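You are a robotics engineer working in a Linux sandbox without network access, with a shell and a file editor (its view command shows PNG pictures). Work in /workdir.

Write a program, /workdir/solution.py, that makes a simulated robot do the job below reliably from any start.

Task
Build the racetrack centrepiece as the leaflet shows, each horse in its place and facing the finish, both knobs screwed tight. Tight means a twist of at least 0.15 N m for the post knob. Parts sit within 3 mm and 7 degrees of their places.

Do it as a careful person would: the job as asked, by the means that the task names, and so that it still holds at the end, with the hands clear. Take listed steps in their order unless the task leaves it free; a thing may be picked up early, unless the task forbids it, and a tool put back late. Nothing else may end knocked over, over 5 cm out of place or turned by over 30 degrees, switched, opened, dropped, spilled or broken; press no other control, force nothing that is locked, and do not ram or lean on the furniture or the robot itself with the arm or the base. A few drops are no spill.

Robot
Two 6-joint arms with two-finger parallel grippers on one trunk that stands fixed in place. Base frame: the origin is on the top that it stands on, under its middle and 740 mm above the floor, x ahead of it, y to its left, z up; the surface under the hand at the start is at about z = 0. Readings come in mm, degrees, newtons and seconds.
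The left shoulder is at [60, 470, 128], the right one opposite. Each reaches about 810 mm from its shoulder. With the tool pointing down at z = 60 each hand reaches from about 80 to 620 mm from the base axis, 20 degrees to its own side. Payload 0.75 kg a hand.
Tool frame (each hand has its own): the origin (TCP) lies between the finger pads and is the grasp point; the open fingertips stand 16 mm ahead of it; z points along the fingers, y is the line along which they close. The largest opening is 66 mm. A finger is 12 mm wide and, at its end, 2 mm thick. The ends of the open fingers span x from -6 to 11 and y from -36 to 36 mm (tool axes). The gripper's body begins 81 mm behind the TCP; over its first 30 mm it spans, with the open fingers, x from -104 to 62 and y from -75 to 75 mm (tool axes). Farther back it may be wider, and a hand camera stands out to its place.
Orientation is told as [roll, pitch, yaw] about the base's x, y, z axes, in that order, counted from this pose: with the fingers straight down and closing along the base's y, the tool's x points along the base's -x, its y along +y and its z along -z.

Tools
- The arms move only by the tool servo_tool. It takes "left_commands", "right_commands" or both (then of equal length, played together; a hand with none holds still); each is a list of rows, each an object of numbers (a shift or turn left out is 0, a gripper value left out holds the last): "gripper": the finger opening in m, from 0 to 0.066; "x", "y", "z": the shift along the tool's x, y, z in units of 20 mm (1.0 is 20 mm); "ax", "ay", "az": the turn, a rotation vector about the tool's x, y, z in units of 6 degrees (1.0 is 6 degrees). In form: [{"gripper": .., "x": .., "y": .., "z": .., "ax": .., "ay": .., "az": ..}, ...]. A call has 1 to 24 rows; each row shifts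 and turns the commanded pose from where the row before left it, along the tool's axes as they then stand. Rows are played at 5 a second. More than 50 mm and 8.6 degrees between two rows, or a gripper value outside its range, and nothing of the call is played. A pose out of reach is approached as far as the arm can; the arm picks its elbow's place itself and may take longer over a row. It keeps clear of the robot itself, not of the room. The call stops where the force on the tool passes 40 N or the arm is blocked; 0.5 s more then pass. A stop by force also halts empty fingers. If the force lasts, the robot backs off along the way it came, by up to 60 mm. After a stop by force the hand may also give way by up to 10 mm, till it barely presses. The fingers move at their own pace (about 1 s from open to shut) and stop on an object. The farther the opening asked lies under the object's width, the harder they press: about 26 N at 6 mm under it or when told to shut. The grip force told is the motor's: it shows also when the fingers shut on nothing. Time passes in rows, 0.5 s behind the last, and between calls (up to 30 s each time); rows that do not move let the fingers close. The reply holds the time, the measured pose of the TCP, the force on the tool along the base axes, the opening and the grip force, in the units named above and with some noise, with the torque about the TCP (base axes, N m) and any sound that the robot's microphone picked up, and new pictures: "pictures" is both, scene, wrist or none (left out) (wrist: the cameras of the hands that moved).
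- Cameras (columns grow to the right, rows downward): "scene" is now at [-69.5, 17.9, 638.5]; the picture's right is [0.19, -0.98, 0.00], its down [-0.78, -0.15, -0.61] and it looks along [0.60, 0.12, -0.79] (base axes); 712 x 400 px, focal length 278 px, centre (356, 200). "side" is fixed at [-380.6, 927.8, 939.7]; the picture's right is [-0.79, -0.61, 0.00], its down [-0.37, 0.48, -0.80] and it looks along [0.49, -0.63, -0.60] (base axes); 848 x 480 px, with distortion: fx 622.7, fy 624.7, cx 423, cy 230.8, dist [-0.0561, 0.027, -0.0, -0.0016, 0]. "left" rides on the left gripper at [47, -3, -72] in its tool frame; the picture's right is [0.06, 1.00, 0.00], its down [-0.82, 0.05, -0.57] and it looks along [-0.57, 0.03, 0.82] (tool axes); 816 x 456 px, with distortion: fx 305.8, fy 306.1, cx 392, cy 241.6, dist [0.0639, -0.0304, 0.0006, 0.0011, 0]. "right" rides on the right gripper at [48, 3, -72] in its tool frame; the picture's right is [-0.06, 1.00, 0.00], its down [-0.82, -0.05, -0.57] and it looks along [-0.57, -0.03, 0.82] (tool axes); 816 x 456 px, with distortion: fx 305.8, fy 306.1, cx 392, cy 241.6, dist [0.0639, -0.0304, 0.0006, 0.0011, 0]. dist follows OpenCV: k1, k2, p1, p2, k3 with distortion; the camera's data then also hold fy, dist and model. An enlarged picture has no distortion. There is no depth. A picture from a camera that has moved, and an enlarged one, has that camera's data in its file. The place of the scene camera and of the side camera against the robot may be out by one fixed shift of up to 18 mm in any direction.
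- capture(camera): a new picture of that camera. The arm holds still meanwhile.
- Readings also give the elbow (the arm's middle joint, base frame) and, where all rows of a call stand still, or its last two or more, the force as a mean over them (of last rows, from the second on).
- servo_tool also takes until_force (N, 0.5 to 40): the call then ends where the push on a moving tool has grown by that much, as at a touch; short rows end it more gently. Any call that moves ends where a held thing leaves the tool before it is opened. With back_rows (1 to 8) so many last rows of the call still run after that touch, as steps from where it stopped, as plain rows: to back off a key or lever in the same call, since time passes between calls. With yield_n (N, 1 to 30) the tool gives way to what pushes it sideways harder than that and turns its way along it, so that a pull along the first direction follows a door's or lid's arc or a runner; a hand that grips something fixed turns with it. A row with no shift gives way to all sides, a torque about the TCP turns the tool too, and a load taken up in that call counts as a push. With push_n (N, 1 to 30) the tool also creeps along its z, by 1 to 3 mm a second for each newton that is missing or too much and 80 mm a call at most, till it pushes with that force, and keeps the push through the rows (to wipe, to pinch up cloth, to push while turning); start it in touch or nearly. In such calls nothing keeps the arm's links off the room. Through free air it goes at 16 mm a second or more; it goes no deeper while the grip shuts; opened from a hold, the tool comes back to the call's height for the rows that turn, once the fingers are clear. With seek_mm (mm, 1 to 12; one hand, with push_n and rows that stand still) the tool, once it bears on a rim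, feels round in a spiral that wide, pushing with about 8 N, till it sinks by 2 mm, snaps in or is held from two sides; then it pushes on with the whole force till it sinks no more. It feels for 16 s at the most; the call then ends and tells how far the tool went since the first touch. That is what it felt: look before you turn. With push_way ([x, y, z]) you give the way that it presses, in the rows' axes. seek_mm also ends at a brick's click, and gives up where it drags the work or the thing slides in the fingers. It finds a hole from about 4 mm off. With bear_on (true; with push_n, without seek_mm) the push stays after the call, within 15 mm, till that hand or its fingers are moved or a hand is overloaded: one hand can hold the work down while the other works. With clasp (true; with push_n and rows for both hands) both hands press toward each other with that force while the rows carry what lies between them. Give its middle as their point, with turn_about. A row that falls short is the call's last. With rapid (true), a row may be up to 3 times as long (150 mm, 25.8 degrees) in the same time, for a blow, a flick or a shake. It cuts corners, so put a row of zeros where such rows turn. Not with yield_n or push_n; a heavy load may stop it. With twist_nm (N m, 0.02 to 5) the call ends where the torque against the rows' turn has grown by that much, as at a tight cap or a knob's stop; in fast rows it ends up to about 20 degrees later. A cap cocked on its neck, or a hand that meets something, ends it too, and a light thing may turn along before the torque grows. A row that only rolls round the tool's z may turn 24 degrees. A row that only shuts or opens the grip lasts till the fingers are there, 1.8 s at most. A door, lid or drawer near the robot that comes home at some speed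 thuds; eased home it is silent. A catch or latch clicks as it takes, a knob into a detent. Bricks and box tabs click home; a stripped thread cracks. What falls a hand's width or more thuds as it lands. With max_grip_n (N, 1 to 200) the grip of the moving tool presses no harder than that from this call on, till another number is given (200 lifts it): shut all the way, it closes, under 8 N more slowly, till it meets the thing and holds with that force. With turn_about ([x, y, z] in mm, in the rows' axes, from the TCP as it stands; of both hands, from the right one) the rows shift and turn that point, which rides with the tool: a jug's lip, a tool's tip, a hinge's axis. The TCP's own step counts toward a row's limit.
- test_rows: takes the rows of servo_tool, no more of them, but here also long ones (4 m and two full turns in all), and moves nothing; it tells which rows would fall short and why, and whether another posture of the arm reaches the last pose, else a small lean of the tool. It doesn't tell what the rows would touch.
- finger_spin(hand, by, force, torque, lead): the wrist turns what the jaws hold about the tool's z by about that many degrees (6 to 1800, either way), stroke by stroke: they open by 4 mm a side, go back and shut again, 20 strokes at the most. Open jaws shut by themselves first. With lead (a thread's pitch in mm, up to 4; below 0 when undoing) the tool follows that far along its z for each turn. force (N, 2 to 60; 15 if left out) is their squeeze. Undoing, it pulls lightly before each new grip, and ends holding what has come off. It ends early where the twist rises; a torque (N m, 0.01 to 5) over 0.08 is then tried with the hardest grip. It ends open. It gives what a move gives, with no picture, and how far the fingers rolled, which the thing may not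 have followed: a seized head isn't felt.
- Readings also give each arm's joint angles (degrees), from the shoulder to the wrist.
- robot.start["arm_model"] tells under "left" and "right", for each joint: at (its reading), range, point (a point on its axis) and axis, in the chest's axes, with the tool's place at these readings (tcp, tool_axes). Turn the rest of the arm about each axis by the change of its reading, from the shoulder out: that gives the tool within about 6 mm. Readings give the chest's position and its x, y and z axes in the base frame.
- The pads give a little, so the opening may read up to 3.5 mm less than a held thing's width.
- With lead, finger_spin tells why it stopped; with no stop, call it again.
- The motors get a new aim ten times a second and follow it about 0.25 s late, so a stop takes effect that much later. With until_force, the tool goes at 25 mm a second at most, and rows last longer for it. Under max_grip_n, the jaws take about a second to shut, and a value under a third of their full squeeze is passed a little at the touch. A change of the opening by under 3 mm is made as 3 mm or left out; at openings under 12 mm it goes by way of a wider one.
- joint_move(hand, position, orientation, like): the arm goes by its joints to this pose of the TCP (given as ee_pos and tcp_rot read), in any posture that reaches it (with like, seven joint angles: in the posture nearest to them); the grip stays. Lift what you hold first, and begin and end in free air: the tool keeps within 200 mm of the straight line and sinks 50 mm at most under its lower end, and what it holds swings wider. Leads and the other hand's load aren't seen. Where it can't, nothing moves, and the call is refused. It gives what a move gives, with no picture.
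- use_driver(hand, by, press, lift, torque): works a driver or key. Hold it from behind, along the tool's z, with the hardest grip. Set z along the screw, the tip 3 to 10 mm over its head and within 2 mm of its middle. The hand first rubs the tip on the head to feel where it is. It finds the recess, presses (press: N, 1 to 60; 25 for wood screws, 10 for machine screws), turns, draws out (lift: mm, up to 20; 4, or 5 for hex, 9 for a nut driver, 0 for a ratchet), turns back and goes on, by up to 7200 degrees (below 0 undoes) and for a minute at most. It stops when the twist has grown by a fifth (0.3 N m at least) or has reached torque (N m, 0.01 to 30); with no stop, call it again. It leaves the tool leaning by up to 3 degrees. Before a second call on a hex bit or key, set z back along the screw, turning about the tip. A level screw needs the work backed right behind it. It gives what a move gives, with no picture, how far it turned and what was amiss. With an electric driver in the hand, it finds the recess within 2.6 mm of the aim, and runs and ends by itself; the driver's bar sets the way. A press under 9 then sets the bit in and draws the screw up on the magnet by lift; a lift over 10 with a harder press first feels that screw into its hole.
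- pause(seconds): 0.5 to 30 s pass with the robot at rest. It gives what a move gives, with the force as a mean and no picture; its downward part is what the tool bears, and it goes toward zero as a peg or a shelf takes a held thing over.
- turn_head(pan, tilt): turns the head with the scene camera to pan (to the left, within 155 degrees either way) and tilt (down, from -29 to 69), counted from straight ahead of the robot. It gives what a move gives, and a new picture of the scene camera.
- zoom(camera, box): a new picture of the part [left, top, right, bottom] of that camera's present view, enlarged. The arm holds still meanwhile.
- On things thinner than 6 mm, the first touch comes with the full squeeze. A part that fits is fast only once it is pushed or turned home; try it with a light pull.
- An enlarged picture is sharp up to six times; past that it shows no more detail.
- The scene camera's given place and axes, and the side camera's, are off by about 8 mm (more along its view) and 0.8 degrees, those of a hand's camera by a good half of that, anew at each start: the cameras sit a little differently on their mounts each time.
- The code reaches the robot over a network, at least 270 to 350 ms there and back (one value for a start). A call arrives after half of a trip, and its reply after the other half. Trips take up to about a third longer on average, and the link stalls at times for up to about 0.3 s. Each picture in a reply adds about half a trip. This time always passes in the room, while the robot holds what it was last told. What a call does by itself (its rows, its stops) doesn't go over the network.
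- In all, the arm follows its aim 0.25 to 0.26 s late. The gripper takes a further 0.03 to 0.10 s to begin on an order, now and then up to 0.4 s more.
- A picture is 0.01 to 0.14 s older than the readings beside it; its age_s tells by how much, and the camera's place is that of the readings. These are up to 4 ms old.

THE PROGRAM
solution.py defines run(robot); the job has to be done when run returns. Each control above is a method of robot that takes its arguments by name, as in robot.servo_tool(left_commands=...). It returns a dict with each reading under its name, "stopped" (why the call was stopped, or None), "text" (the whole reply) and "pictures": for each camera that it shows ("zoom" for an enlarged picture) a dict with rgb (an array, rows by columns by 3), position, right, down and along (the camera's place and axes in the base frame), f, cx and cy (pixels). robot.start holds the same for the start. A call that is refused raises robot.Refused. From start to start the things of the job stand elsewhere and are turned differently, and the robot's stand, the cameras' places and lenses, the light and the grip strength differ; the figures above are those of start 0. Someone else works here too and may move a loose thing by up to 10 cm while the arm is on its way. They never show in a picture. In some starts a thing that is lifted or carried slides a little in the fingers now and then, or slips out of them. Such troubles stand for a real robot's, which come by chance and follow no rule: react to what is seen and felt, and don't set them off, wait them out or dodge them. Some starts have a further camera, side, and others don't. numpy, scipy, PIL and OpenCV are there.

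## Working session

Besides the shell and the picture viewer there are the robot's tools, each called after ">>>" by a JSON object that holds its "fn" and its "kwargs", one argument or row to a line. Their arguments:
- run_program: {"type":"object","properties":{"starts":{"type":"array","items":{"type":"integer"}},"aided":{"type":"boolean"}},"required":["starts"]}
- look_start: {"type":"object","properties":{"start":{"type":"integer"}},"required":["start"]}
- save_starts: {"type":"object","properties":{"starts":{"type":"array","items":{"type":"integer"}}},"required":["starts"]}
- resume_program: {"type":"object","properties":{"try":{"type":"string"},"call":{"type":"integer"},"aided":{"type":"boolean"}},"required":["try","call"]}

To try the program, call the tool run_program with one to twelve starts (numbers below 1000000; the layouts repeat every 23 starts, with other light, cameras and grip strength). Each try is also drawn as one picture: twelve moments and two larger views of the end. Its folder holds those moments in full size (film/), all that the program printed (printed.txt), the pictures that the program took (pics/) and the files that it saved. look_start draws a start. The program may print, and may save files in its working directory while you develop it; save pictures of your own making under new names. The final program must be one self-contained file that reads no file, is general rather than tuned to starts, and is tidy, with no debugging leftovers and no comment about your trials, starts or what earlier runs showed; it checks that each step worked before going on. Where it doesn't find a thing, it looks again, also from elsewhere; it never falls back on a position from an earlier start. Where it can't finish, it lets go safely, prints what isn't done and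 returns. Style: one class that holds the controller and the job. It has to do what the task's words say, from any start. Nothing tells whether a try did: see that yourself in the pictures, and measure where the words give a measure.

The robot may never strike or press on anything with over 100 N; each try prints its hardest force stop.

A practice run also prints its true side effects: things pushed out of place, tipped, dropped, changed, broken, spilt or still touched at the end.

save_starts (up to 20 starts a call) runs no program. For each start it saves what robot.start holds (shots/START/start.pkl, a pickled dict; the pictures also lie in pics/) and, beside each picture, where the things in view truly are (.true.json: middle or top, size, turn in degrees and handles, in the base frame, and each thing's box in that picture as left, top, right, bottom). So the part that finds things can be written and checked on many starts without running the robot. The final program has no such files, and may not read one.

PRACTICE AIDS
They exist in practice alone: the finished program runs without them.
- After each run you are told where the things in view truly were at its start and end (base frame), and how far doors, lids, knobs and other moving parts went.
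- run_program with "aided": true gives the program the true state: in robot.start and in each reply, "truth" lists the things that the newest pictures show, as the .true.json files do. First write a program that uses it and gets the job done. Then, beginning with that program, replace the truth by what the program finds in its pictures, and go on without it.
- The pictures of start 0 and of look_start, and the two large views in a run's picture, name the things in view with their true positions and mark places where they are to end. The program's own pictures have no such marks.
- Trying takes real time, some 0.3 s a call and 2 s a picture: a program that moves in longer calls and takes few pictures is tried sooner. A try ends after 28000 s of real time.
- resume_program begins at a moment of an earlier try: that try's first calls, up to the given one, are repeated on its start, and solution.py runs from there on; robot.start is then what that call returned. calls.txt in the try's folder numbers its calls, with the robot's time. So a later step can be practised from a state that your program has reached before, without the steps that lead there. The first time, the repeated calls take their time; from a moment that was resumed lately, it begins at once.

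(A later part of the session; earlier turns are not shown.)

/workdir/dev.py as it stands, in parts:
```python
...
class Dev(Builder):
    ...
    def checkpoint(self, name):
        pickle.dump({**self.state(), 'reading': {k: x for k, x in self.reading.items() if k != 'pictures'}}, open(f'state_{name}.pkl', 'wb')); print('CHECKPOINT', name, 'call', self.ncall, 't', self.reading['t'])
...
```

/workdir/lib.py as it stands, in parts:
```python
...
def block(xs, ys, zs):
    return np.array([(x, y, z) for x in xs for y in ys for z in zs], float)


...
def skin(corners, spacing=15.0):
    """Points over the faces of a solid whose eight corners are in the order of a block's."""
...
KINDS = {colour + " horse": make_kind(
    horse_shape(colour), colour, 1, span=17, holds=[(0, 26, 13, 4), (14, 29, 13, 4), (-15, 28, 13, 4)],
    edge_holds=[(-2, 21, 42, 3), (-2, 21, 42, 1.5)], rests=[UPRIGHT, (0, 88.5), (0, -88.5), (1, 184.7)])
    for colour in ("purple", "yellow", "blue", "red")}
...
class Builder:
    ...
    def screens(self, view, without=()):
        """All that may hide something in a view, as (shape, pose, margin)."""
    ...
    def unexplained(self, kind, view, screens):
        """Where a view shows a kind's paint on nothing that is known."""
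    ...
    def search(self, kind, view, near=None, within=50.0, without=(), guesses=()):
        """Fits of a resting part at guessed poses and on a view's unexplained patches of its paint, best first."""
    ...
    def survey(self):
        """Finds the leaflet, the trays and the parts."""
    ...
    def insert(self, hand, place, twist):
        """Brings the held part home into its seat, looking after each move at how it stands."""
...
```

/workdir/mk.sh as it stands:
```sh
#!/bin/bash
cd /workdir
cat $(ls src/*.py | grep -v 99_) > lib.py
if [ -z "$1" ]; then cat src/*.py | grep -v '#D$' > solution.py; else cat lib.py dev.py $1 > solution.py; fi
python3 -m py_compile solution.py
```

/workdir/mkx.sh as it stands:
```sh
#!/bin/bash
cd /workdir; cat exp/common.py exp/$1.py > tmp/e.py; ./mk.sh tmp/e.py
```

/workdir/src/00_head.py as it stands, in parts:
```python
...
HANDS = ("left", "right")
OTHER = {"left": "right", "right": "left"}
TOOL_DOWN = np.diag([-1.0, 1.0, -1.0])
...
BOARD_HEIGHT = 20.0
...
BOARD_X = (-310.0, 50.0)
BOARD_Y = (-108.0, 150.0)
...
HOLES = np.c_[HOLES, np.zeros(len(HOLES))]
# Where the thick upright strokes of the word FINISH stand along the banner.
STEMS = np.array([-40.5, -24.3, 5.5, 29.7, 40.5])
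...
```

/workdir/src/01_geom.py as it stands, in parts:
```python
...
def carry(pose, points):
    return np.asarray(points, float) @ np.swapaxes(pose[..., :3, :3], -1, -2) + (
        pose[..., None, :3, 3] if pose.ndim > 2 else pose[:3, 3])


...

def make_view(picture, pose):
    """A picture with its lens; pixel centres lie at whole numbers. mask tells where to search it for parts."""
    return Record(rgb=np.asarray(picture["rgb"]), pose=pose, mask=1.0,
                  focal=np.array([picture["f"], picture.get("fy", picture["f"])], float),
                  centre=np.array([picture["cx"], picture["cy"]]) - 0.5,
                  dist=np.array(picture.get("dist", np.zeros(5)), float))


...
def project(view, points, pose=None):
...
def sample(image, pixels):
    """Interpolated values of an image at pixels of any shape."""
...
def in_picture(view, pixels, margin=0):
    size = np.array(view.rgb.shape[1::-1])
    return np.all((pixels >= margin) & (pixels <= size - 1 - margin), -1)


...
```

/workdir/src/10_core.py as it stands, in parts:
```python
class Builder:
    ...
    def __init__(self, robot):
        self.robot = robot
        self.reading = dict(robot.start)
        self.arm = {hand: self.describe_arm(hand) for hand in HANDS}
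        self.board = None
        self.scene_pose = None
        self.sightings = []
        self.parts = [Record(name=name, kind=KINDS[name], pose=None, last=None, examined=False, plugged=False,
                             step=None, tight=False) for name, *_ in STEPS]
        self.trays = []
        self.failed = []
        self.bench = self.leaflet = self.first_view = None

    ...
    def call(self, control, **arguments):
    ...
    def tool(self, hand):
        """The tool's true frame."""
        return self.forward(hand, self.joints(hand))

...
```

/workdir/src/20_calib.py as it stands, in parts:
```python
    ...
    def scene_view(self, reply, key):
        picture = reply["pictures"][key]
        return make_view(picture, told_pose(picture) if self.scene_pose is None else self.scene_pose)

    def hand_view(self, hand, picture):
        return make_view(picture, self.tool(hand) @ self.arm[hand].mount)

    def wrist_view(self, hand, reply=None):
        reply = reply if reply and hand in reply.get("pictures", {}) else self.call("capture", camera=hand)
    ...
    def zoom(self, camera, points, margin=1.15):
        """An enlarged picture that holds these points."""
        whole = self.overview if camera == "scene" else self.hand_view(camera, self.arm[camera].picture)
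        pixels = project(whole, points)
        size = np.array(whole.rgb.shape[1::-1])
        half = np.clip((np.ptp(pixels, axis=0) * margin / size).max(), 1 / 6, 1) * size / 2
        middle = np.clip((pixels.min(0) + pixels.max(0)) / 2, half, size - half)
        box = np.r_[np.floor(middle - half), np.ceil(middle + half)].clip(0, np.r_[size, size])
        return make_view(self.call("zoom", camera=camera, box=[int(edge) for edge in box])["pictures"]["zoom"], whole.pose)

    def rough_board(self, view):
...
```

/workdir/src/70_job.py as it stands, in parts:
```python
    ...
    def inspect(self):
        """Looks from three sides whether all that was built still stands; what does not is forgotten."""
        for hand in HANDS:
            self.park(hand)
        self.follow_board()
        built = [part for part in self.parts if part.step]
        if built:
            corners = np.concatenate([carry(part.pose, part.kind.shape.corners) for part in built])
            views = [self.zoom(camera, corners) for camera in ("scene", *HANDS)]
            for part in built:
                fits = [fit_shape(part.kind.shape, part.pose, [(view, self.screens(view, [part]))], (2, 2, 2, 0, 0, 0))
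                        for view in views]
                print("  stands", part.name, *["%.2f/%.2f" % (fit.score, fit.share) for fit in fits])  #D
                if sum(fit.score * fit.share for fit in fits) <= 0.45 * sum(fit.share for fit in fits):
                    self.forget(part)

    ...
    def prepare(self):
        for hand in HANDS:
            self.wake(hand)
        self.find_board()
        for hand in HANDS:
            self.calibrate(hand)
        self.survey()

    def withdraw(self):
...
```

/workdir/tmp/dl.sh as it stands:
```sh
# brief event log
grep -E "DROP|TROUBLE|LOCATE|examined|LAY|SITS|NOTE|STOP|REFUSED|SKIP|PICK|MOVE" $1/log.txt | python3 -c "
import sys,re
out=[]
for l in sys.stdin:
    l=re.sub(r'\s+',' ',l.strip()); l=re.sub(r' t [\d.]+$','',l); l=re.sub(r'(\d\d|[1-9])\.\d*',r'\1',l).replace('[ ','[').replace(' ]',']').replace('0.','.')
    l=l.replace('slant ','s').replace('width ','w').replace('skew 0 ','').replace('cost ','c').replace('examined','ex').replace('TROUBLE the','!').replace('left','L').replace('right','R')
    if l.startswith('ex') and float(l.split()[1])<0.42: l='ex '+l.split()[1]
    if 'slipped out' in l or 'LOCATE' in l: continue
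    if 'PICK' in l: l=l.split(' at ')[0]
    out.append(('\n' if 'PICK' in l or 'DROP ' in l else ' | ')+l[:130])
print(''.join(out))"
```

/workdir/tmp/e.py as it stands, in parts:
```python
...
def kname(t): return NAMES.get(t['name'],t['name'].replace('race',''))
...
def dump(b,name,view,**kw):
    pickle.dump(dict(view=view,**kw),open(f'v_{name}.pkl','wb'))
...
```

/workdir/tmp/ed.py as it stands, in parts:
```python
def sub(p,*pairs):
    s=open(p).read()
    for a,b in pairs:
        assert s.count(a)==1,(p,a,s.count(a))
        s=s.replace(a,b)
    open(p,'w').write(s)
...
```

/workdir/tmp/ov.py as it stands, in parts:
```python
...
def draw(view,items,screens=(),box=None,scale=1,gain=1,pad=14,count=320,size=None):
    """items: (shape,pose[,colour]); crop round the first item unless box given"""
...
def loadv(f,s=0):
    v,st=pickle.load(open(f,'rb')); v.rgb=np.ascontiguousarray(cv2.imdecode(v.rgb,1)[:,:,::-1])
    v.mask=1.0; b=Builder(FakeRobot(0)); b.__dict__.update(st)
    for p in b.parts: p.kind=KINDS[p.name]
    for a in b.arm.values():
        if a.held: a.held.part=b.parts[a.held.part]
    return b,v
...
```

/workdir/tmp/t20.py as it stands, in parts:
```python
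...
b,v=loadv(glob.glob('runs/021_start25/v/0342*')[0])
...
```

```bash
cd /workdir && cat > tmp/e1.py <<'EOF'
from ed import *
sub('src/01_geom.py',('''def make_view(picture, pose):
    """A picture with its lens; pixel centres lie at whole numbers. mask tells where to search it for parts."""
    return Record(rgb=np.asarray(picture["rgb"]), pose=pose, mask=1.0,''','''def make_view(picture, pose, gains=1.0):
    """A picture with its lens; pixel centres lie at whole numbers. mask tells where to search it for parts."""
    return Record(rgb=np.clip(np.asarray(picture["rgb"]) * gains + 0.5, 0, 255).astype(np.uint8), pose=pose, mask=1.0,'''))
sub('src/10_core.py',("        self.sightings = []\n","        self.sightings = []\n        self.gains = dict.fromkeys(CAMERAS, 1.0)\n"))
sub('src/00_head.py',('OTHER = {','CAMERAS = ("scene", *HANDS)\nOTHER = {'),
('# Where the thick upright','TABLE_COLOUR = np.array([1.055, 1.0, 0.89])\n# Where the thick upright'))
sub('src/20_calib.py',("if self.scene_pose is None else self.scene_pose)","if self.scene_pose is None else self.scene_pose, self.gains[\"scene\"])"),
("self.tool(hand) @ self.arm[hand].mount)\n\n    def wrist_view","self.tool(hand) @ self.arm[hand].mount, self.gains[hand])\n\n    def wrist_view"),
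('''        return make_view(self.call("zoom", camera=camera, box=[int(edge) for edge in box])["pictures"]["zoom"], whole.pose)
''','''        reply = self.call("zoom", camera=camera, box=[int(edge) for edge in box])
        return make_view(reply["pictures"]["zoom"], whole.pose, self.gains[camera])

    def balance(self, camera):
        """Takes out a camera's colour cast, going by the table in front of the board."""
        spots = carry(self.board, skin(block(BOARD_X, (BOARD_Y[0] - 140, BOARD_Y[0] - 20), (-BOARD_HEIGHT, -BOARD_HEIGHT))))
        view = self.zoom(camera, spots)
        pixels = project(view, spots)
        colours = sample(view.rgb, pixels)
        colours = colours[in_picture(view, pixels) & (colours.min(1) > 70) & (colours.max(1) < 250)]
        if len(colours) > 0.2 * len(spots):
            self.gains[camera] = np.clip(TABLE_COLOUR / np.median(colours / colours[:, 1:2], 0), 0.8, 1.25)
        print("  gains", camera, len(colours), len(spots), self.gains[camera])  #D
'''))
sub('src/70_job.py',("        self.survey()\n","        for camera in CAMERAS:\n            self.balance(camera)\n        self.survey()\n"),
('for camera in ("scene", *HANDS)]','for camera in CAMERAS]'))
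EOF
python3 tmp/e1.py; cat > exp/e17.py <<'EOF'
def main(b):
    b.prepare()
    b.checkpoint('survey')
    r=b.call('capture',camera='scene'); out=[]
    for t in r['truth']:
        if kname(t) in KINDS:
            C=[norm(carry(p.pose,p.kind.shape.middle)-t['centre']) for p in b.parts if p.name==kname(t) and p.pose is not None]
            if not C or min(C)>14: out.append((kname(t),t['centre'],t['tilt'],C and round(min(C))))
    pickle.dump(r['truth'],open('truth.pkl','wb'))
    print(len(b.sightings),len(b.trays),[p.name for p in b.parts if p.pose is None],out,np.array([g*np.ones(3) for g in b.gains.values()])[:,::2].ravel(),file=OUT)
EOF
./mkx.sh e17
```

```text
(no output)
```

>>> {"fn": "run_program", "kwargs": {
  "starts": [50,117,119,126,120,142],
  "aided": true
}}

```text
start 50: the program ran to its end; ended at 117 s after 41 calls; force stops 0; side effects: none; picture: runs/029_start50/film.png
truly, at the start (base frame, mm): track fence middle [230.0, 304.0, 30.0], turned -89.0 degrees; track fence middle [280.0, 305.0, 30.0], turned -89.0 degrees; track fence middle [330.0, 306.0, 30.0], turned -89.0 degrees; track fence middle [380.0, 306.0, 30.0], turned -89.0 degrees; red racehorse middle [352.0, -278.0, 38.0], turned -89.0 degrees; blue racehorse middle [252.0, -280.0, 38.0], turned -89.0 degrees; yellow racehorse middle [402.0, -276.0, 38.0], turned -89.0 degrees; purple racehorse middle [302.0, -279.0, 38.0], turned -89.0 degrees; finish post middle [253.0, 405.0, 73.0], turned -89.0 degrees; finish post middle [333.0, 406.0, 73.0], turned -89.0 degrees; finish banner middle [536.0, -310.0, 13.0], turned 146.0 degrees; rose bush middle [180.0, -353.0, 26.0], turned 95.0 degrees; rose bush middle [542.0, -440.0, 26.0], turned 20.0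 degrees; podium middle [312.0, -499.0, 16.0], turned 77.0 degrees; gold trophy middle [550.0, 304.0, 21.0], turned 4.0 degrees; post knob middle [469.0, 279.0, 12.0], turned -57.0 degrees
truly, at the end (base frame, mm): track fence middle [230.0, 304.0, 30.0], turned -89.0 degrees; track fence middle [280.0, 305.0, 30.0], turned -89.0 degrees; track fence middle [330.0, 306.0, 30.0], turned -89.0 degrees; track fence middle [380.0, 306.0, 30.0], turned -89.0 degrees; red racehorse middle [352.0, -278.0, 38.0], turned -89.0 degrees; blue racehorse middle [252.0, -280.0, 38.0], turned -89.0 degrees; yellow racehorse middle [402.0, -276.0, 38.0], turned -89.0 degrees; purple racehorse middle [302.0, -279.0, 38.0], turned -89.0 degrees; finish post middle [253.0, 405.0, 73.0], turned -89.0 degrees; finish post middle [333.0, 406.0, 73.0], turned -89.0 degrees; finish banner middle [536.0, -310.0, 13.0], turned 146.0 degrees; rose bush middle [180.0, -353.0, 26.0], turned 95.0 degrees; rose bush middle [542.0, -440.0, 26.0], turned 20.0 degrees; podium middle [312.0, -499.0, 16.0], turned 77.0 degrees; gold trophy middle [550.0, 304.0, 21.0], turned 4.0 degrees; post knob middle [469.0, 279.0, 12.0], turned -57.0 degrees
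17 2 [] [] [0.86 1.05 1.01 0.97 1.02 0.96]

start 117: the program ran to its end; ended at 119 s after 41 calls; force stops 0; side effects: none; picture: runs/029_start117/film.png
truly, at the start (base frame, mm): track fence middle [232.0, 269.0, 30.0], turned -92.0 degrees; track fence middle [282.0, 268.0, 30.0], turned -92.0 degrees; track fence middle [332.0, 267.0, 30.0], turned -92.0 degrees; track fence middle [382.0, 265.0, 30.0], turned -92.0 degrees; red racehorse middle [384.0, -281.0, 38.0], turned -96.0 degrees; blue racehorse middle [285.0, -271.0, 38.0], turned -96.0 degrees; yellow racehorse middle [434.0, -286.0, 38.0], turned -96.0 degrees; purple racehorse middle [335.0, -276.0, 38.0], turned -96.0 degrees; finish post middle [260.0, 369.0, 73.0], turned -92.0 degrees; finish post middle [340.0, 366.0, 73.0], turned -92.0 degrees; finish banner middle [573.0, -340.0, 13.0], turned 62.0 degrees; rose bush middle [122.0, -220.0, 26.0], turned 47.0 degrees; rose bush middle [414.0, -502.0, 26.0], turned 170.0 degrees; podium middle [46.0, -282.0, 16.0], turned -98.0 degrees; gold trophy middle [358.0, 455.0, 21.0], turned 6.0 degrees; post knob middle [467.0, 342.0, 12.0], turned 91.0 degrees
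truly, at the end (base frame, mm): track fence middle [232.0, 269.0, 30.0], turned -92.0 degrees; track fence middle [282.0, 268.0, 30.0], turned -92.0 degrees; track fence middle [332.0, 267.0, 30.0], turned -92.0 degrees; track fence middle [382.0, 265.0, 30.0], turned -92.0 degrees; red racehorse middle [384.0, -281.0, 38.0], turned -96.0 degrees; blue racehorse middle [285.0, -271.0, 38.0], turned -96.0 degrees; yellow racehorse middle [434.0, -286.0, 38.0], turned -96.0 degrees; purple racehorse middle [335.0, -276.0, 38.0], turned -96.0 degrees; finish post middle [260.0, 369.0, 73.0], turned -92.0 degrees; finish post middle [340.0, 366.0, 73.0], turned -92.0 degrees; finish banner middle [573.0, -340.0, 13.0], turned 62.0 degrees; rose bush middle [122.0, -220.0, 26.0], turned 47.0 degrees; rose bush middle [414.0, -502.0, 26.0], turned 170.0 degrees; podium middle [46.0, -282.0, 16.0], turned -98.0 degrees; gold trophy middle [358.0, 455.0, 21.0], turned 6.0 degrees; post knob middle [467.0, 342.0, 12.0], turned 91.0 degrees
17 2 [] [('trophy', [358.0, 455.0, 21.0], 0, 18)] [0.91 1.08 0.96 1.05 1.   1.05]

start 119: the program ran to its end; ended at 115 s after 41 calls; force stops 0; side effects: none; picture: runs/029_start119/film.png
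truly, at the start (base frame, mm): track fence middle [230.0, 304.0, 30.0], turned -89.0 degrees; track fence middle [280.0, 305.0, 30.0], turned -89.0 degrees; track fence middle [330.0, 306.0, 30.0], turned -89.0 degrees; track fence middle [380.0, 306.0, 30.0], turned -89.0 degrees; red racehorse middle [352.0, -278.0, 38.0], turned -89.0 degrees; blue racehorse middle [252.0, -280.0, 38.0], turned -89.0 degrees; yellow racehorse middle [402.0, -276.0, 38.0], turned -89.0 degrees; purple racehorse middle [302.0, -279.0, 38.0], turned -89.0 degrees; finish post middle [253.0, 405.0, 73.0], turned -89.0 degrees; finish post middle [333.0, 406.0, 73.0], turned -89.0 degrees; finish banner middle [536.0, -310.0, 13.0], turned 146.0 degrees; rose bush middle [180.0, -353.0, 26.0], turned 95.0 degrees; rose bush middle [542.0, -440.0, 26.0], turned 20.0 degrees; podium middle [312.0, -499.0, 16.0], turned 77.0 degrees; gold trophy middle [550.0, 304.0, 21.0], turned 4.0 degrees; post knob middle [469.0, 279.0, 12.0], turned -57.0 degrees
truly, at the end (base frame, mm): track fence middle [230.0, 304.0, 30.0], turned -89.0 degrees; track fence middle [280.0, 305.0, 30.0], turned -89.0 degrees; track fence middle [330.0, 306.0, 30.0], turned -89.0 degrees; track fence middle [380.0, 306.0, 30.0], turned -89.0 degrees; red racehorse middle [352.0, -278.0, 38.0], turned -89.0 degrees; blue racehorse middle [252.0, -280.0, 38.0], turned -89.0 degrees; yellow racehorse middle [402.0, -276.0, 38.0], turned -89.0 degrees; purple racehorse middle [302.0, -279.0, 38.0], turned -89.0 degrees; finish post middle [253.0, 405.0, 73.0], turned -89.0 degrees; finish post middle [333.0, 406.0, 73.0], turned -89.0 degrees; finish banner middle [536.0, -310.0, 13.0], turned 146.0 degrees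; rose bush middle [180.0, -353.0, 26.0], turned 95.0 degrees; rose bush middle [542.0, -440.0, 26.0], turned 20.0 degrees; podium middle [312.0, -499.0, 16.0], turned 77.0 degrees; gold trophy middle [550.0, 304.0, 21.0], turned 4.0 degrees; post knob middle [469.0, 279.0, 12.0], turned -57.0 degrees
18 2 [] [] [1.02 1.04 1.02 0.97 1.16 0.9 ]

start 126: the program ran to its end; ended at 113 s after 41 calls; force stops 0; side effects: none; picture: runs/029_start126/film.png
truly, at the start (base frame, mm): track fence middle [364.0, 471.0, 30.0], turned -99.0 degrees; track fence middle [413.0, 463.0, 30.0], turned -99.0 degrees; track fence middle [462.0, 455.0, 30.0], turned -99.0 degrees; track fence middle [512.0, 447.0, 30.0], turned -99.0 degrees; red racehorse middle [364.0, -119.0, 38.0], turned -94.0 degrees; blue racehorse middle [264.0, -112.0, 38.0], turned -94.0 degrees; yellow racehorse middle [413.0, -123.0, 38.0], turned -94.0 degrees; purple racehorse middle [314.0, -116.0, 38.0], turned -94.0 degrees; finish post middle [405.0, 565.0, 73.0], turned -99.0 degrees; finish post middle [484.0, 553.0, 73.0], turned -99.0 degrees; finish banner middle [546.0, -257.0, 13.0], turned -132.0 degrees; rose bush middle [252.0, -302.0, 26.0], turned -41.0 degrees; rose bush middle [337.0, -299.0, 13.0], turned 24.0 degrees; podium middle [568.0, -131.0, 16.0], turned -12.0 degrees; gold trophy middle [491.0, 670.0, 21.0], turned 31.0 degrees; post knob middle [258.0, 394.0, 12.0], turned 51.0 degrees
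truly, at the end (base frame, mm): track fence middle [364.0, 471.0, 30.0], turned -99.0 degrees; track fence middle [413.0, 463.0, 30.0], turned -99.0 degrees; track fence middle [462.0, 455.0, 30.0], turned -99.0 degrees; track fence middle [512.0, 447.0, 30.0], turned -99.0 degrees; red racehorse middle [364.0, -119.0, 38.0], turned -94.0 degrees; blue racehorse middle [264.0, -112.0, 38.0], turned -94.0 degrees; yellow racehorse middle [413.0, -123.0, 38.0], turned -94.0 degrees; purple racehorse middle [314.0, -116.0, 38.0], turned -94.0 degrees; finish post middle [405.0, 565.0, 73.0], turned -99.0 degrees; finish post middle [484.0, 553.0, 73.0], turned -99.0 degrees; finish banner middle [546.0, -257.0, 13.0], turned -132.0 degrees; rose bush middle [252.0, -302.0, 26.0], turned -41.0 degrees; rose bush middle [337.0, -299.0, 13.0], turned 24.0 degrees; podium middle [568.0, -131.0, 16.0], turned -12.0 degrees; gold trophy middle [491.0, 670.0, 21.0], turned 31.0 degrees; post knob middle [258.0, 394.0, 12.0], turned 51.0 degrees
17 2 ['trophy'] [('trophy', [491.0, 670.0, 21.0], 0, []), ('knob', [258.0, 394.0, 12.0], 87, 388)] [0.96 1.09 0.96 1.09 0.96 1.08]

start 120: the program ran to its end; ended at 118 s after 41 calls; force stops 0; side effects: none; picture: runs/029_start120/film.png
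truly, at the start (base frame, mm): track fence middle [202.0, 335.0, 30.0], turned -106.0 degrees; track fence middle [250.0, 321.0, 30.0], turned -106.0 degrees; track fence middle [298.0, 307.0, 30.0], turned -106.0 degrees; track fence middle [346.0, 292.0, 30.0], turned -106.0 degrees; red racehorse middle [313.0, -299.0, 38.0], turned -90.0 degrees; blue racehorse middle [213.0, -299.0, 38.0], turned -90.0 degrees; yellow racehorse middle [363.0, -299.0, 38.0], turned -90.0 degrees; purple racehorse middle [263.0, -299.0, 38.0], turned -90.0 degrees; finish post middle [255.0, 424.0, 73.0], turned -106.0 degrees; finish post middle [331.0, 401.0, 73.0], turned -106.0 degrees; finish banner middle [551.0, -362.0, 13.0], turned -103.0 degrees; rose bush middle [125.0, -138.0, 26.0], turned -33.0 degrees; rose bush middle [405.0, -521.0, 26.0], turned -171.0 degrees; podium middle [358.0, -404.0, 23.0], turned -90.0 degrees; gold trophy middle [459.0, 402.0, 21.0], turned -102.0 degrees; post knob middle [574.0, 404.0, 12.0], turned -146.0 degrees
truly, at the end (base frame, mm): track fence middle [202.0, 335.0, 30.0], turned -106.0 degrees; track fence middle [250.0, 321.0, 30.0], turned -106.0 degrees; track fence middle [298.0, 307.0, 30.0], turned -106.0 degrees; track fence middle [346.0, 292.0, 30.0], turned -106.0 degrees; red racehorse middle [313.0, -299.0, 38.0], turned -90.0 degrees; blue racehorse middle [213.0, -299.0, 38.0], turned -90.0 degrees; yellow racehorse middle [363.0, -299.0, 38.0], turned -90.0 degrees; purple racehorse middle [263.0, -299.0, 38.0], turned -90.0 degrees; finish post middle [255.0, 424.0, 73.0], turned -106.0 degrees; finish post middle [331.0, 401.0, 73.0], turned -106.0 degrees; finish banner middle [551.0, -362.0, 13.0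], turned -103.0 degrees; rose bush middle [125.0, -138.0, 26.0], turned -33.0 degrees; rose bush middle [405.0, -521.0, 26.0], turned -171.0 degrees; podium middle [358.0, -404.0, 23.0], turned -90.0 degrees; gold trophy middle [459.0, 402.0, 21.0], turned -102.0 degrees; post knob middle [574.0, 404.0, 12.0], turned -146.0 degrees
18 2 ['podium'] [('podium', [358.0, -404.0, 23.0], 0, [])] [0.99 1.02 0.98 1.01 1.   0.99]

start 142: the program ran to its end; ended at 113 s after 41 calls; force stops 0; side effects: none; picture: runs/029_start142/film.png
truly, at the start (base frame, mm): track fence middle [230.0, 304.0, 30.0], turned -89.0 degrees; track fence middle [280.0, 305.0, 30.0], turned -89.0 degrees; track fence middle [330.0, 306.0, 30.0], turned -89.0 degrees; track fence middle [380.0, 306.0, 30.0], turned -89.0 degrees; red racehorse middle [352.0, -278.0, 38.0], turned -89.0 degrees; blue racehorse middle [252.0, -280.0, 38.0], turned -89.0 degrees; yellow racehorse middle [402.0, -276.0, 38.0], turned -89.0 degrees; purple racehorse middle [302.0, -279.0, 38.0], turned -89.0 degrees; finish post middle [253.0, 405.0, 73.0], turned -89.0 degrees; finish post middle [333.0, 406.0, 73.0], turned -89.0 degrees; finish banner middle [536.0, -310.0, 13.0], turned 146.0 degrees; rose bush middle [180.0, -353.0, 26.0], turned 95.0 degrees; rose bush middle [542.0, -440.0, 26.0], turned 20.0 degrees; podium middle [312.0, -499.0, 16.0], turned 77.0 degrees; gold trophy middle [550.0, 304.0, 21.0], turned 4.0 degrees; post knob middle [469.0, 279.0, 12.0], turned -57.0 degrees
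truly, at the end (base frame, mm): track fence middle [230.0, 304.0, 30.0], turned -89.0 degrees; track fence middle [280.0, 305.0, 30.0], turned -89.0 degrees; track fence middle [330.0, 306.0, 30.0], turned -89.0 degrees; track fence middle [380.0, 306.0, 30.0], turned -89.0 degrees; red racehorse middle [352.0, -278.0, 38.0], turned -89.0 degrees; blue racehorse middle [252.0, -280.0, 38.0], turned -89.0 degrees; yellow racehorse middle [402.0, -276.0, 38.0], turned -89.0 degrees; purple racehorse middle [302.0, -279.0, 38.0], turned -89.0 degrees; finish post middle [253.0, 405.0, 73.0], turned -89.0 degrees; finish post middle [333.0, 406.0, 73.0], turned -89.0 degrees; finish banner middle [536.0, -310.0, 13.0], turned 146.0 degrees; rose bush middle [180.0, -353.0, 26.0], turned 95.0 degrees; rose bush middle [542.0, -440.0, 26.0], turned 20.0 degrees; podium middle [312.0, -499.0, 16.0], turned 77.0 degrees; gold trophy middle [550.0, 304.0, 21.0], turned 4.0 degrees; post knob middle [469.0, 279.0, 12.0], turned -57.0 degrees
17 2 [] [] [1.03 0.95 0.99 0.99 1.11 0.9 ]
```

```bash
cd /workdir && ./mkx.sh e16
```

```text
(no output)
```

>>> {"fn": "run_program", "kwargs": {
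  "starts": [53,54,55,57,69,72],
  "aided": true
}}

```text
start 53: the program ran to its end; ended at 1637 s after 1010 calls; force stops 0; side effects: none; picture: runs/030_start53/film.png
truly, at the start (base frame, mm): track fence middle [265.0, 292.0, 30.0], turned -93.0 degrees; track fence middle [315.0, 290.0, 30.0], turned -93.0 degrees; track fence middle [365.0, 288.0, 30.0], turned -93.0 degrees; track fence middle [415.0, 285.0, 30.0], turned -93.0 degrees; red racehorse middle [363.0, -270.0, 38.0], turned -91.0 degrees; blue racehorse middle [264.0, -268.0, 38.0], turned -91.0 degrees; yellow racehorse middle [413.0, -271.0, 38.0], turned -91.0 degrees; purple racehorse middle [313.0, -269.0, 38.0], turned -91.0 degrees; finish post middle [295.0, 391.0, 73.0], turned -93.0 degrees; finish post middle [375.0, 387.0, 73.0], turned -93.0 degrees; finish banner middle [517.0, -337.0, 13.0], turned 111.0 degrees; rose bush middle [35.0, -83.0, 26.0], turned -170.0 degrees; rose bush middle [92.0, -334.0, 26.0], turned 143.0 degrees; podium middle [363.0, -489.0, 16.0], turned 128.0 degrees; gold trophy middle [87.0, 206.0, 21.0], turned -74.0 degrees; post knob middle [548.0, 292.0, 12.0], turned 170.0 degrees
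truly, at the end (base frame, mm): track fence middle [400.0, -36.0, 32.0], turned 86.0 degrees; track fence middle [240.0, 110.0, 32.0], turned -94.0 degrees; track fence middle [230.0, -24.0, 32.0], turned -94.0 degrees; track fence middle [410.0, 99.0, 32.0], turned -94.0 degrees; red racehorse middle [296.0, -67.0, 40.0], turned -94.0 degrees; blue racehorse middle [372.0, 23.0, 40.0], turned -94.0 degrees; yellow racehorse middle [269.0, 55.0, 40.0], turned -94.0 degrees; purple racehorse middle [344.0, 120.0, 40.0], turned -94.0 degrees; finish post middle [393.0, -139.0, 75.0], turned 86.0 degrees; finish post middle [224.0, -127.0, 75.0], turned -2.0 degrees; finish banner middle [308.0, -133.0, 118.0], turned 176.0 degrees; rose bush middle [450.0, 88.0, 35.0], turned 39.0 degrees; rose bush middle [484.0, -141.0, 13.0], turned 147.0 degrees; podium middle [444.0, 8.0, 25.0], turned -21.0 degrees; gold trophy middle [445.0, 8.0, 55.0], turned 23.0 degrees; post knob middle [548.0, 292.0, 12.0], turned 170.0 degrees
left ['bush', 'knob', 'knob'] t 1634.2

start 54: the program ran to its end; ended at 1841 s after 1179 calls; force stops 0; side effects: none; picture: runs/030_start54/film.png
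truly, at the start (base frame, mm): track fence middle [187.0, 357.0, 30.0], turned -95.0 degrees; track fence middle [237.0, 353.0, 30.0], turned -95.0 degrees; track fence middle [286.0, 349.0, 30.0], turned -95.0 degrees; track fence middle [336.0, 345.0, 30.0], turned -95.0 degrees; red racehorse middle [265.0, -225.0, 38.0], turned -86.0 degrees; blue racehorse middle [165.0, -233.0, 38.0], turned -86.0 degrees; yellow racehorse middle [315.0, -221.0, 38.0], turned -86.0 degrees; purple racehorse middle [215.0, -229.0, 38.0], turned -86.0 degrees; finish post middle [220.0, 454.0, 73.0], turned -95.0 degrees; finish post middle [299.0, 448.0, 73.0], turned -95.0 degrees; finish banner middle [511.0, -332.0, 13.0], turned 6.0 degrees; rose bush middle [548.0, -262.0, 26.0], turned 149.0 degrees; rose bush middle [138.0, -330.0, 26.0], turned 32.0 degrees; podium middle [464.0, -223.0, 16.0], turned -118.0 degrees; gold trophy middle [415.0, 321.0, 21.0], turned -156.0 degrees; post knob middle [203.0, 542.0, 12.0], turned -66.0 degrees
truly, at the end (base frame, mm): track fence middle [134.0, 334.0, 23.0], turned -103.0 degrees; track fence middle [331.0, 31.0, 32.0], turned -88.0 degrees; track fence middle [161.0, 25.0, 32.0], turned -88.0 degrees; track fence middle [326.0, 166.0, 32.0], turned -88.0 degrees; red racehorse middle [231.0, -11.0, 40.0], turned -88.0 degrees; blue racehorse middle [297.0, 87.0, 40.0], turned -88.0 degrees; yellow racehorse middle [191.0, 108.0, 40.0], turned -88.0 degrees; purple racehorse middle [258.0, 180.0, 40.0], turned -87.0 degrees; finish post middle [335.0, -72.0, 75.0], turned -178.0 degrees; finish post middle [165.0, -79.0, 75.0], turned -178.0 degrees; finish banner middle [250.0, -76.0, 118.0], turned 2.0 degrees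; rose bush middle [366.0, 159.0, 35.0], turned -148.0 degrees; rose bush middle [372.0, 0.0, 35.0], turned -109.0 degrees; podium middle [370.0, 80.0, 25.0], turned 125.0 degrees; gold trophy middle [370.0, 79.0, 55.0], turned 133.0 degrees; post knob middle [203.0, 542.0, 12.0], turned -66.0 degrees
left ['fence', 'knob', 'knob'] t 1839.3

start 55: the program ran to its end; ended at 1698 s after 1210 calls; force stops 0; side effects: none; picture: runs/030_start55/film.png
truly, at the start (base frame, mm): track fence middle [208.0, 382.0, 30.0], turned -114.0 degrees; track fence middle [254.0, 361.0, 30.0], turned -114.0 degrees; track fence middle [299.0, 340.0, 30.0], turned -114.0 degrees; track fence middle [345.0, 320.0, 30.0], turned -114.0 degrees; red racehorse middle [347.0, -258.0, 38.0], turned -90.0 degrees; blue racehorse middle [247.0, -258.0, 38.0], turned -90.0 degrees; yellow racehorse middle [397.0, -257.0, 38.0], turned -90.0 degrees; purple racehorse middle [297.0, -258.0, 38.0], turned -90.0 degrees; finish post middle [272.0, 462.0, 73.0], turned -114.0 degrees; finish post middle [345.0, 429.0, 73.0], turned -114.0 degrees; finish banner middle [558.0, -333.0, 13.0], turned -18.0 degrees; rose bush middle [285.0, -462.0, 26.0], turned -163.0 degrees; rose bush middle [533.0, -442.0, 26.0], turned -128.0 degrees; podium middle [132.0, -352.0, 16.0], turned -33.0 degrees; gold trophy middle [516.0, 458.0, 21.0], turned 19.0 degrees; post knob middle [454.0, 280.0, 12.0], turned 117.0 degrees
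truly, at the end (base frame, mm): track fence middle [244.0, 119.0, 32.0], turned 88.0 degrees; track fence middle [240.0, -16.0, 32.0], turned -92.0 degrees; track fence middle [413.0, 113.0, 32.0], turned -92.0 degrees; track fence middle [409.0, -22.0, 32.0], turned -92.0 degrees; red racehorse middle [306.0, -57.0, 40.0], turned -92.0 degrees; blue racehorse middle [379.0, 36.0, 40.0], turned -92.0 degrees; yellow racehorse middle [275.0, 65.0, 40.0], turned -92.0 degrees; purple racehorse middle [347.0, 132.0, 40.0], turned -92.0 degrees; finish post middle [406.0, -124.0, 75.0], turned -92.0 degrees; finish post middle [236.0, -119.0, 75.0], turned 178.0 degrees; finish banner middle [322.0, -121.0, 118.0], turned -2.0 degrees; rose bush middle [454.0, 104.0, 35.0], turned -43.0 degrees; rose bush middle [449.0, -55.0, 35.0], turned 151.0 degrees; podium middle [451.0, 24.0, 25.0], turned 115.0 degrees; gold trophy middle [452.0, 24.0, 55.0], turned 13.0 degrees; post knob middle [454.0, 280.0, 12.0], turned 117.0 degrees
left ['knob', 'knob'] t 1695.9

start 57: the program ran to its end; ended at 3272 s after 1728 calls; force stops 0; side effects: rt tub1 on the floor; picture: runs/030_start57/film.png
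truly, at the start (base frame, mm): track fence middle [364.0, 471.0, 30.0], turned -99.0 degrees; track fence middle [413.0, 463.0, 30.0], turned -99.0 degrees; track fence middle [462.0, 455.0, 30.0], turned -99.0 degrees; track fence middle [512.0, 447.0, 30.0], turned -99.0 degrees; red racehorse middle [364.0, -119.0, 38.0], turned -94.0 degrees; blue racehorse middle [264.0, -112.0, 38.0], turned -94.0 degrees; yellow racehorse middle [413.0, -123.0, 38.0], turned -94.0 degrees; purple racehorse middle [314.0, -116.0, 38.0], turned -94.0 degrees; finish post middle [405.0, 565.0, 73.0], turned -99.0 degrees; finish post middle [484.0, 553.0, 73.0], turned -99.0 degrees; finish banner middle [546.0, -257.0, 13.0], turned -132.0 degrees; rose bush middle [252.0, -302.0, 26.0], turned -41.0 degrees; rose bush middle [337.0, -299.0, 13.0], turned 24.0 degrees; podium middle [568.0, -131.0, 16.0], turned -12.0 degrees; gold trophy middle [491.0, 670.0, 21.0], turned 31.0 degrees; post knob middle [258.0, 394.0, 12.0], turned 51.0 degrees
truly, at the end (base frame, mm): track fence middle [379.0, 389.0, 18.0], turned -162.0 degrees; track fence middle [457.0, 268.0, 32.0], turned -94.0 degrees; track fence middle [448.0, 133.0, 32.0], turned -94.0 degrees; track fence middle [278.0, 146.0, 32.0], turned -94.0 degrees; red racehorse middle [343.0, 103.0, 40.0], turned -94.0 degrees; blue racehorse middle [420.0, 192.0, 40.0], turned -94.0 degrees; yellow racehorse middle [317.0, 225.0, 40.0], turned -94.0 degrees; purple racehorse middle [392.0, 290.0, 40.0], turned -94.0 degrees; finish post middle [441.0, 31.0, 75.0], turned -94.0 degrees; finish post middle [272.0, 43.0, 75.0], turned 176.0 degrees; finish banner middle [357.0, 36.0, 118.0], turned 176.0 degrees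; rose bush middle [497.0, 257.0, 35.0], turned 20.0 degrees; rose bush middle [-75.0, -42.0, -715.0], turned 56.0 degrees; podium middle [492.0, 178.0, 25.0], turned 97.0 degrees; gold trophy middle [492.0, 177.0, 55.0], turned -48.0 degrees; post knob middle [258.0, 394.0, 12.0], turned 51.0 degrees
left ['fence', 'bush', 'knob', 'knob'] t 3269.6

start 69: the program ran to its end; ended at 2033 s after 1278 calls; force stops 0; side effects: none; picture: runs/030_start69/film.png
truly, at the start (base frame, mm): track fence middle [202.0, 368.0, 30.0], turned -93.0 degrees; track fence middle [252.0, 365.0, 30.0], turned -93.0 degrees; track fence middle [302.0, 362.0, 30.0], turned -93.0 degrees; track fence middle [352.0, 359.0, 30.0], turned -93.0 degrees; red racehorse middle [397.0, -226.0, 38.0], turned -96.0 degrees; blue racehorse middle [298.0, -215.0, 38.0], turned -96.0 degrees; yellow racehorse middle [447.0, -232.0, 38.0], turned -96.0 degrees; purple racehorse middle [348.0, -221.0, 38.0], turned -96.0 degrees; finish post middle [233.0, 467.0, 73.0], turned -93.0 degrees; finish post middle [313.0, 462.0, 73.0], turned -93.0 degrees; finish banner middle [566.0, -274.0, 13.0], turned 85.0 degrees; rose bush middle [253.0, -305.0, 26.0], turned -115.0 degrees; rose bush middle [200.0, -360.0, 26.0], turned -3.0 degrees; podium middle [151.0, -272.0, 16.0], turned -160.0 degrees; gold trophy middle [654.0, 333.0, 21.0], turned 103.0 degrees; post knob middle [506.0, 542.0, 12.0], turned 87.0 degrees
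truly, at the end (base frame, mm): track fence middle [267.0, 42.0, 32.0], turned -93.0 degrees; track fence middle [444.0, 167.0, 32.0], turned -93.0 degrees; track fence middle [274.0, 176.0, 32.0], turned -93.0 degrees; track fence middle [437.0, 32.0, 32.0], turned -93.0 degrees; red racehorse middle [333.0, 0.0, 40.0], turned -93.0 degrees; blue racehorse middle [408.0, 91.0, 40.0], turned -93.0 degrees; yellow racehorse middle [304.0, 122.0, 40.0], turned -93.0 degrees; purple racehorse middle [378.0, 187.0, 40.0], turned -93.0 degrees; finish post middle [431.0, -71.0, 75.0], turned 87.0 degrees; finish post middle [261.0, -61.0, 75.0], turned -2.0 degrees; finish banner middle [346.0, -67.0, 118.0], turned -3.0 degrees; rose bush middle [177.0, -294.0, 25.0], turned -85.0 degrees; rose bush middle [475.0, -4.0, 35.0], turned -130.0 degrees; podium middle [480.0, 77.0, 25.0], turned 30.0 degrees; gold trophy middle [480.0, 76.0, 55.0], turned 174.0 degrees; post knob middle [506.0, 542.0, 12.0], turned 87.0 degrees
left ['bush', 'trophy', 'knob', 'knob'] t 2030.9

start 72: the program ran to its end; ended at 2958 s after 1622 calls; force stops 0; side effects: rt banner is still touched; picture: runs/030_start72/film.png
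truly, at the start (base frame, mm): track fence middle [259.0, 501.0, 30.0], turned -87.0 degrees; track fence middle [309.0, 504.0, 30.0], turned -87.0 degrees; track fence middle [359.0, 507.0, 30.0], turned -87.0 degrees; track fence middle [409.0, 510.0, 30.0], turned -87.0 degrees; red racehorse middle [381.0, -65.0, 38.0], turned -85.0 degrees; blue racehorse middle [281.0, -73.0, 38.0], turned -85.0 degrees; yellow racehorse middle [431.0, -61.0, 38.0], turned -85.0 degrees; purple racehorse middle [331.0, -69.0, 38.0], turned -85.0 degrees; finish post middle [279.0, 602.0, 73.0], turned -87.0 degrees; finish post middle [358.0, 607.0, 73.0], turned -87.0 degrees; finish banner middle [610.0, -229.0, 13.0], turned -95.0 degrees; rose bush middle [88.0, -26.0, 26.0], turned 114.0 degrees; rose bush middle [130.0, -190.0, 26.0], turned -144.0 degrees; podium middle [67.0, -212.0, 16.0], turned 81.0 degrees; gold trophy middle [564.0, 530.0, 21.0], turned 5.0 degrees; post knob middle [643.0, 446.0, 12.0], turned -154.0 degrees
truly, at the end (base frame, mm): track fence middle [448.0, 166.0, 32.0], turned 87.0 degrees; track fence middle [285.0, 310.0, 32.0], turned 87.0 degrees; track fence middle [455.0, 301.0, 32.0], turned -93.0 degrees; track fence middle [278.0, 175.0, 32.0], turned -93.0 degrees; red racehorse middle [344.0, 133.0, 40.0], turned -93.0 degrees; blue racehorse middle [419.0, 225.0, 40.0], turned -94.0 degrees; yellow racehorse middle [315.0, 255.0, 40.0], turned -93.0 degrees; purple racehorse middle [389.0, 321.0, 40.0], turned -93.0 degrees; finish post middle [256.0, 602.0, 73.0], turned -87.0 degrees; finish post middle [275.0, 73.0, 75.0], turned 177.0 degrees; finish banner middle [362.0, 68.0, 122.0], turned -3.0 degrees; rose bush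 middle [494.0, 290.0, 35.0], turned -152.0 degrees; rose bush middle [486.0, 131.0, 35.0], turned -74.0 degrees; podium middle [67.0, -212.0, 16.0], turned 81.0 degrees; gold trophy middle [491.0, 212.0, 41.0], turned -6.0 degrees; post knob middle [643.0, 446.0, 12.0], turned -154.0 degrees
CRASH ^^^^^^^^^^^^^^^^^^^^^^^^^^
  File "solution.py", line 545, in edge_lines
    rim = outline(shape, pose, view, screens, count)
  File "solution.py", line 518, in outline
    spacing = max(reach[-1] / count, 0.8)
                  ~~~~~^^^^
IndexError: index -1 is out of bounds for axis 0 with size 0
```

```bash
cd /workdir
tail -30 runs/030_start72/log.txt | cut -c1-160 | grep -v '\^\^'; for s in 53 54 57 69 72; do echo; echo == $s; grep -E "SKIP" runs/030_start$s/log.txt; done; echo; bash tmp/dl.sh runs/030_start72 | awk '/podium/{f=1} f' | cut -c1-330 | head -24
```

```text
    self.put(hand, move.place, move.twist)
  File "solution.py", line 2355, in put
    try: return super().put(hand, place, twist)
  File "solution.py", line 2062, in put
    self.insert(hand, place, twist)
  File "solution.py", line 2011, in insert
    target = self.sight(hand, place, twist)
  File "solution.py", line 1933, in sight
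    self.fit_held(hand, views)
  File "solution.py", line 1912, in fit_held
    fits = [fit_shape(shape, pivot @ motion(slip) @ shift(z=-10) @ held.in_hand, looks, (3, 1, 3, 2, 4, 1), pivot, passes=4)
  File "solution.py", line 641, in fit_shape
    found = fit_together([(shape, pose)], looks, doubt, pivot, **options)
  File "solution.py", line 620, in fit_together
    rims = [edge_lines(view, shape, found.move @ pose, [screen for screen in screens if screen[1] is not pose],
                       reach, count, least_grain) for view, screens in looks for shape, pose in members]
  File "solution.py", line 545, in edge_lines
    rim = outline(shape, pose, view, screens, count)
  File "solution.py", line 518, in outline
    spacing = max(reach[-1] / count, 0.8)
IndexError: index -1 is out of bounds for axis 0 with size 0
real 3711 cpu 649

== 53
SKIP ('bush', (-70, 126, 0), 0)

== 54
SKIP ('fence', (-238, -85, 0), 0)

== 57
SKIP ('fence', (-238, -85, 0), 0)
SKIP ('bush', (-70, 126, 0), 0)

== 69
SKIP ('bush', (-230, 126, 0), 0)
SKIP ('trophy', (-150, 126, 14), 0)

== 72
SKIP ('podium', (-150, 126, 0), 0)
SKIP ('trophy', (-150, 126, 14), 0)
SKIP ('post', (0, 85, 0), 0)

[722] PICK podium L s30 w38 c4 | [725] ! podium is not where it was | ex .41 | ex .12 | ex .25 | ex .28 | SKIP ('podium', (-150, 126, 0), 0) | [895] TROUBLE a podium was not found
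[901] PICK trophy L s0 w26 c.0 | [908] MOVE L c.2 goal | [924] ! trophy does not sit | ex .66 [.59 .68 .69 .6 .] [493 208 17 . . 14]
[950] PICK trophy L s0 w26 c.0 | [957] MOVE L c.2 goal | [970] ! trophy does not sit | ex .65 [.59 .64 .72 .6 .] [492 208 17 . . 14]
[996] PICK trophy L s0 w26 c.0 | [1003] MOVE L c.2 goal | [1016] ! trophy does not sit | ex .69 [.66 .66 .75 .63 .] [492 208 17 . . 14]
[1042] PICK trophy L s0 w26 c.0 | [1049] MOVE L c.2 goal | [1062] ! trophy does not sit | ex .66 [.61 .62 .74 .67 .] [494 209 17 . . .] | SKIP ('trophy', (-150, 126, 14), 0)
[1089] PICK post L s8 w16 c.4 | [1096] MOVE L c.2 goal
[1098] DROP post [284 604 147] height 42 | DROPPED [([256, 602, 73], -87, 21), ([358, 607, 73], -87, 0)] | ex .06 | ex .32 | ex .27 | ex .27 | ex .31 | ex .16 | ex .37 | ex .32 | ex .25 | ex .31 | ex .44 [.75 .26 .37 .45 .] [504 160 8 71 67 -71] | ex .25 | ex .24 | ex .24 | ex .09 | ex .37 | ex .12 | SKIP ('post', (0, 85, 0), 0)
[1411] PICK post L s0 w16 c.1 | [1418] MOVE L c.0 goal | [1441] TROUBLE no banner can be taken | ex .86 [.76 .88 .95 .91 .] [614 -224 -2 . . 85] | [1467] TROUBLE no banner can be taken | ex .84 [.73 .86 .93 .91 .] [613 -228 -2 . . 85] | [1493] TROUBLE no banner can be taken | ex .84 [.73 .87 .93 .9 .] [612 -228 -2 . . 85]
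[1519] PICK banner R s19 w18 skew 12 c15 | [1526] MOVE R c5 [150 60 .]
[1528] DROP banner [611 -227 35] height 20 | DROPPED [([610, -234, 14], -99, 10)]
[1540] PICK banner L s0 w18 c.1 | [1549] MOVE L c.2 goal
```

```bash
cd /workdir && awk '/^\[722\]/,/^\[895\]/' runs/030_start72/log.txt | grep -v stands | cut -c1-150 | grep -v '^  leads *$' | head -40; cat > tmp/t74.py <<'EOF'
import sys,glob; sys.path.insert(0,'tmp')
from ov import *
F=[f for f in sorted(glob.glob('runs/030_start72/v/*pano.pkl')) if int(f.split('/')[-1][:4])>725][0]
b,v=loadv(F); k=KINDS['podium']; found=b.unexplained(k,v,b.screens(v))
px=project(v,np.array([67,-212,16.])).astype(int); box=np.r_[px-(200,120),px+(200,120)]
fits=b.search(k,v,np.array([67,-212,16.])); print([(f.worth,f.score,f.cover,f.share) for f in fits])
im=draw(v,[(k.shape,f.pose) for f in fits]+[(s,p,(0,0,255)) for s,p,m in b.screens(v) if s.coats[0]=='black'],box=box,scale=1.5)
cv2.imwrite('tmp/a.png',np.hstack([im,cv2.resize(np.dstack([found[box[1]:box[3],box[0]:box[2]]*255]*3).astype(np.uint8),im.shape[1::-1])]))
EOF
python3 tmp/t74.py
```

```text
[722] PICK podium left slant 30 width 38 skew 0 cost 4.5 at [  68.17 -213.5    10.19] t 1306.9
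  look podium 0.32 1.00 [-0.35  0.57 -1.42  0.    0.    0.  ]
  search 0.34 [-1.  0. -3.  0.  0.  0.] []
[725] TROUBLE the podium is not where it was
  board 0.78 [ 0.12 -0.29  0.    0.    0.    0.05]
  board 0.78 [0. 0. 0. 0. 0. 0.]
  tray [ 0. -0.  0.  0.  0. -0.]
  tray [ 0.01 -0.    0.    0.    0.   -0.  ]
[743] LOCATE podium t 1323.8
  leads 0.86/0.49 [  70. -212.   20.] 0.42/0.98 [ 50. 830.  17.] 0.35/0.64 [767. 477.  17.]
  [746] lead [  69.98 -212.2    20.23]
  [751] lead [ 50.43 830.42  16.83] 0.59 0.97 [ 58.99 838.75  18.11]
  [754] lead [ 58.99 838.75  18.11] 0.47 0.73 [ 67.53 825.39  17.31]
  [757] lead [ 58.99 838.75  18.11] 0.49 0.91 [ 49.06 837.58  16.82]
  examined 0.41 [0.44 0.43 0.36 0.64 0.  ] [  58.96  838.27   18.43 -125.7     3.41  125.7 ]
  [761] lead [767.18 477.    17.14] 0.28 0.28 [774.49 474.97  18.49]
  examined 0.12 [0.22 0.35 0.06] [765.5  474.98  10.63  -0.95  37.52  -2.87]
  leads -0.40/0.96 [-40. 108.  21.]
  leads 0.91/0.79 [  71. -213.   20.] -0.40/0.81 [-37. 119.  21.] -0.40/0.88 [-20.  92.  21.]
  leads 0.36/0.71 [ 82. 830.  17.] 0.31/0.37 [133. 819.  17.] 0.22/0.40 [ 96. 821.  17.]
  [783] lead [ 82.19 829.79  17.33] 0.37 0.82 [ 79.35 841.89  17.48]
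  [786] lead [ 79.35 841.89  17.48]
  [789] lead [ 79.35 841.89  17.48] 0.19 0.41 [ 80.16 828.85  17.85]
  examined 0.25 [0.23 0.41 0.1  0.43 0.  ] [ 74.32 838.53  10.06   5.65  32.17 -19.38]
  [792] lead [132.69 819.01  17.29] 0.35 0.35 [137.27 824.5   17.11]
  [795] lead [137.27 824.5   17.11] 0.29 0.26 [133.02 810.89  17.52]
  [798] lead [137.27 824.5   17.11]
  examined 0.28 [0.27 0.24 0.5  0.44 0.06] [  85.03  819.47   26.85 -103.94  -53.77    9.86]
  leads 0.47/0.86 [  79. -199.   19.] -0.40/0.63 [639.  60.  21.] -0.40/0.59 [640.  18.  21.]
  leads 0.18/0.60 [767. 394.  22.]
  leads 0.29/0.96 [697. 326.  18.] 0.23/0.94 [759. 318.  22.] 0.13/0.45 [763. 402.  22.]
  leads 0.21/1.00 [655. 328.  16.]
  leads 0.17/1.00 [754.  38.  17.] 0.14/0.98 [664.  36.  21.]
  leads 0.51/0.85 [  71. -193.   18.]
  leads 0.86/0.70 [  69. -213.   19.]
  leads 0.85/0.82 [  70. -213.   20.]
  leads 0.65/0.48 [  71. -214.   21.]
  leads 0.30/0.96 [766. 412.  19.] 0.16/0.79 [621. 365.  21.]
  leads 0.57/0.79 [  81. -212.   21.]
  leads 0.37/0.83 [ 729. -409.   18.] 0.19/0.65 [737. -54.  20.] 0.16/1.00 [675.  30.  22.]
[(np.float64(0.8543973376195874), np.float64(0.8638997783105816), np.float32(0.49049756), np.float64(1.0))]
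```

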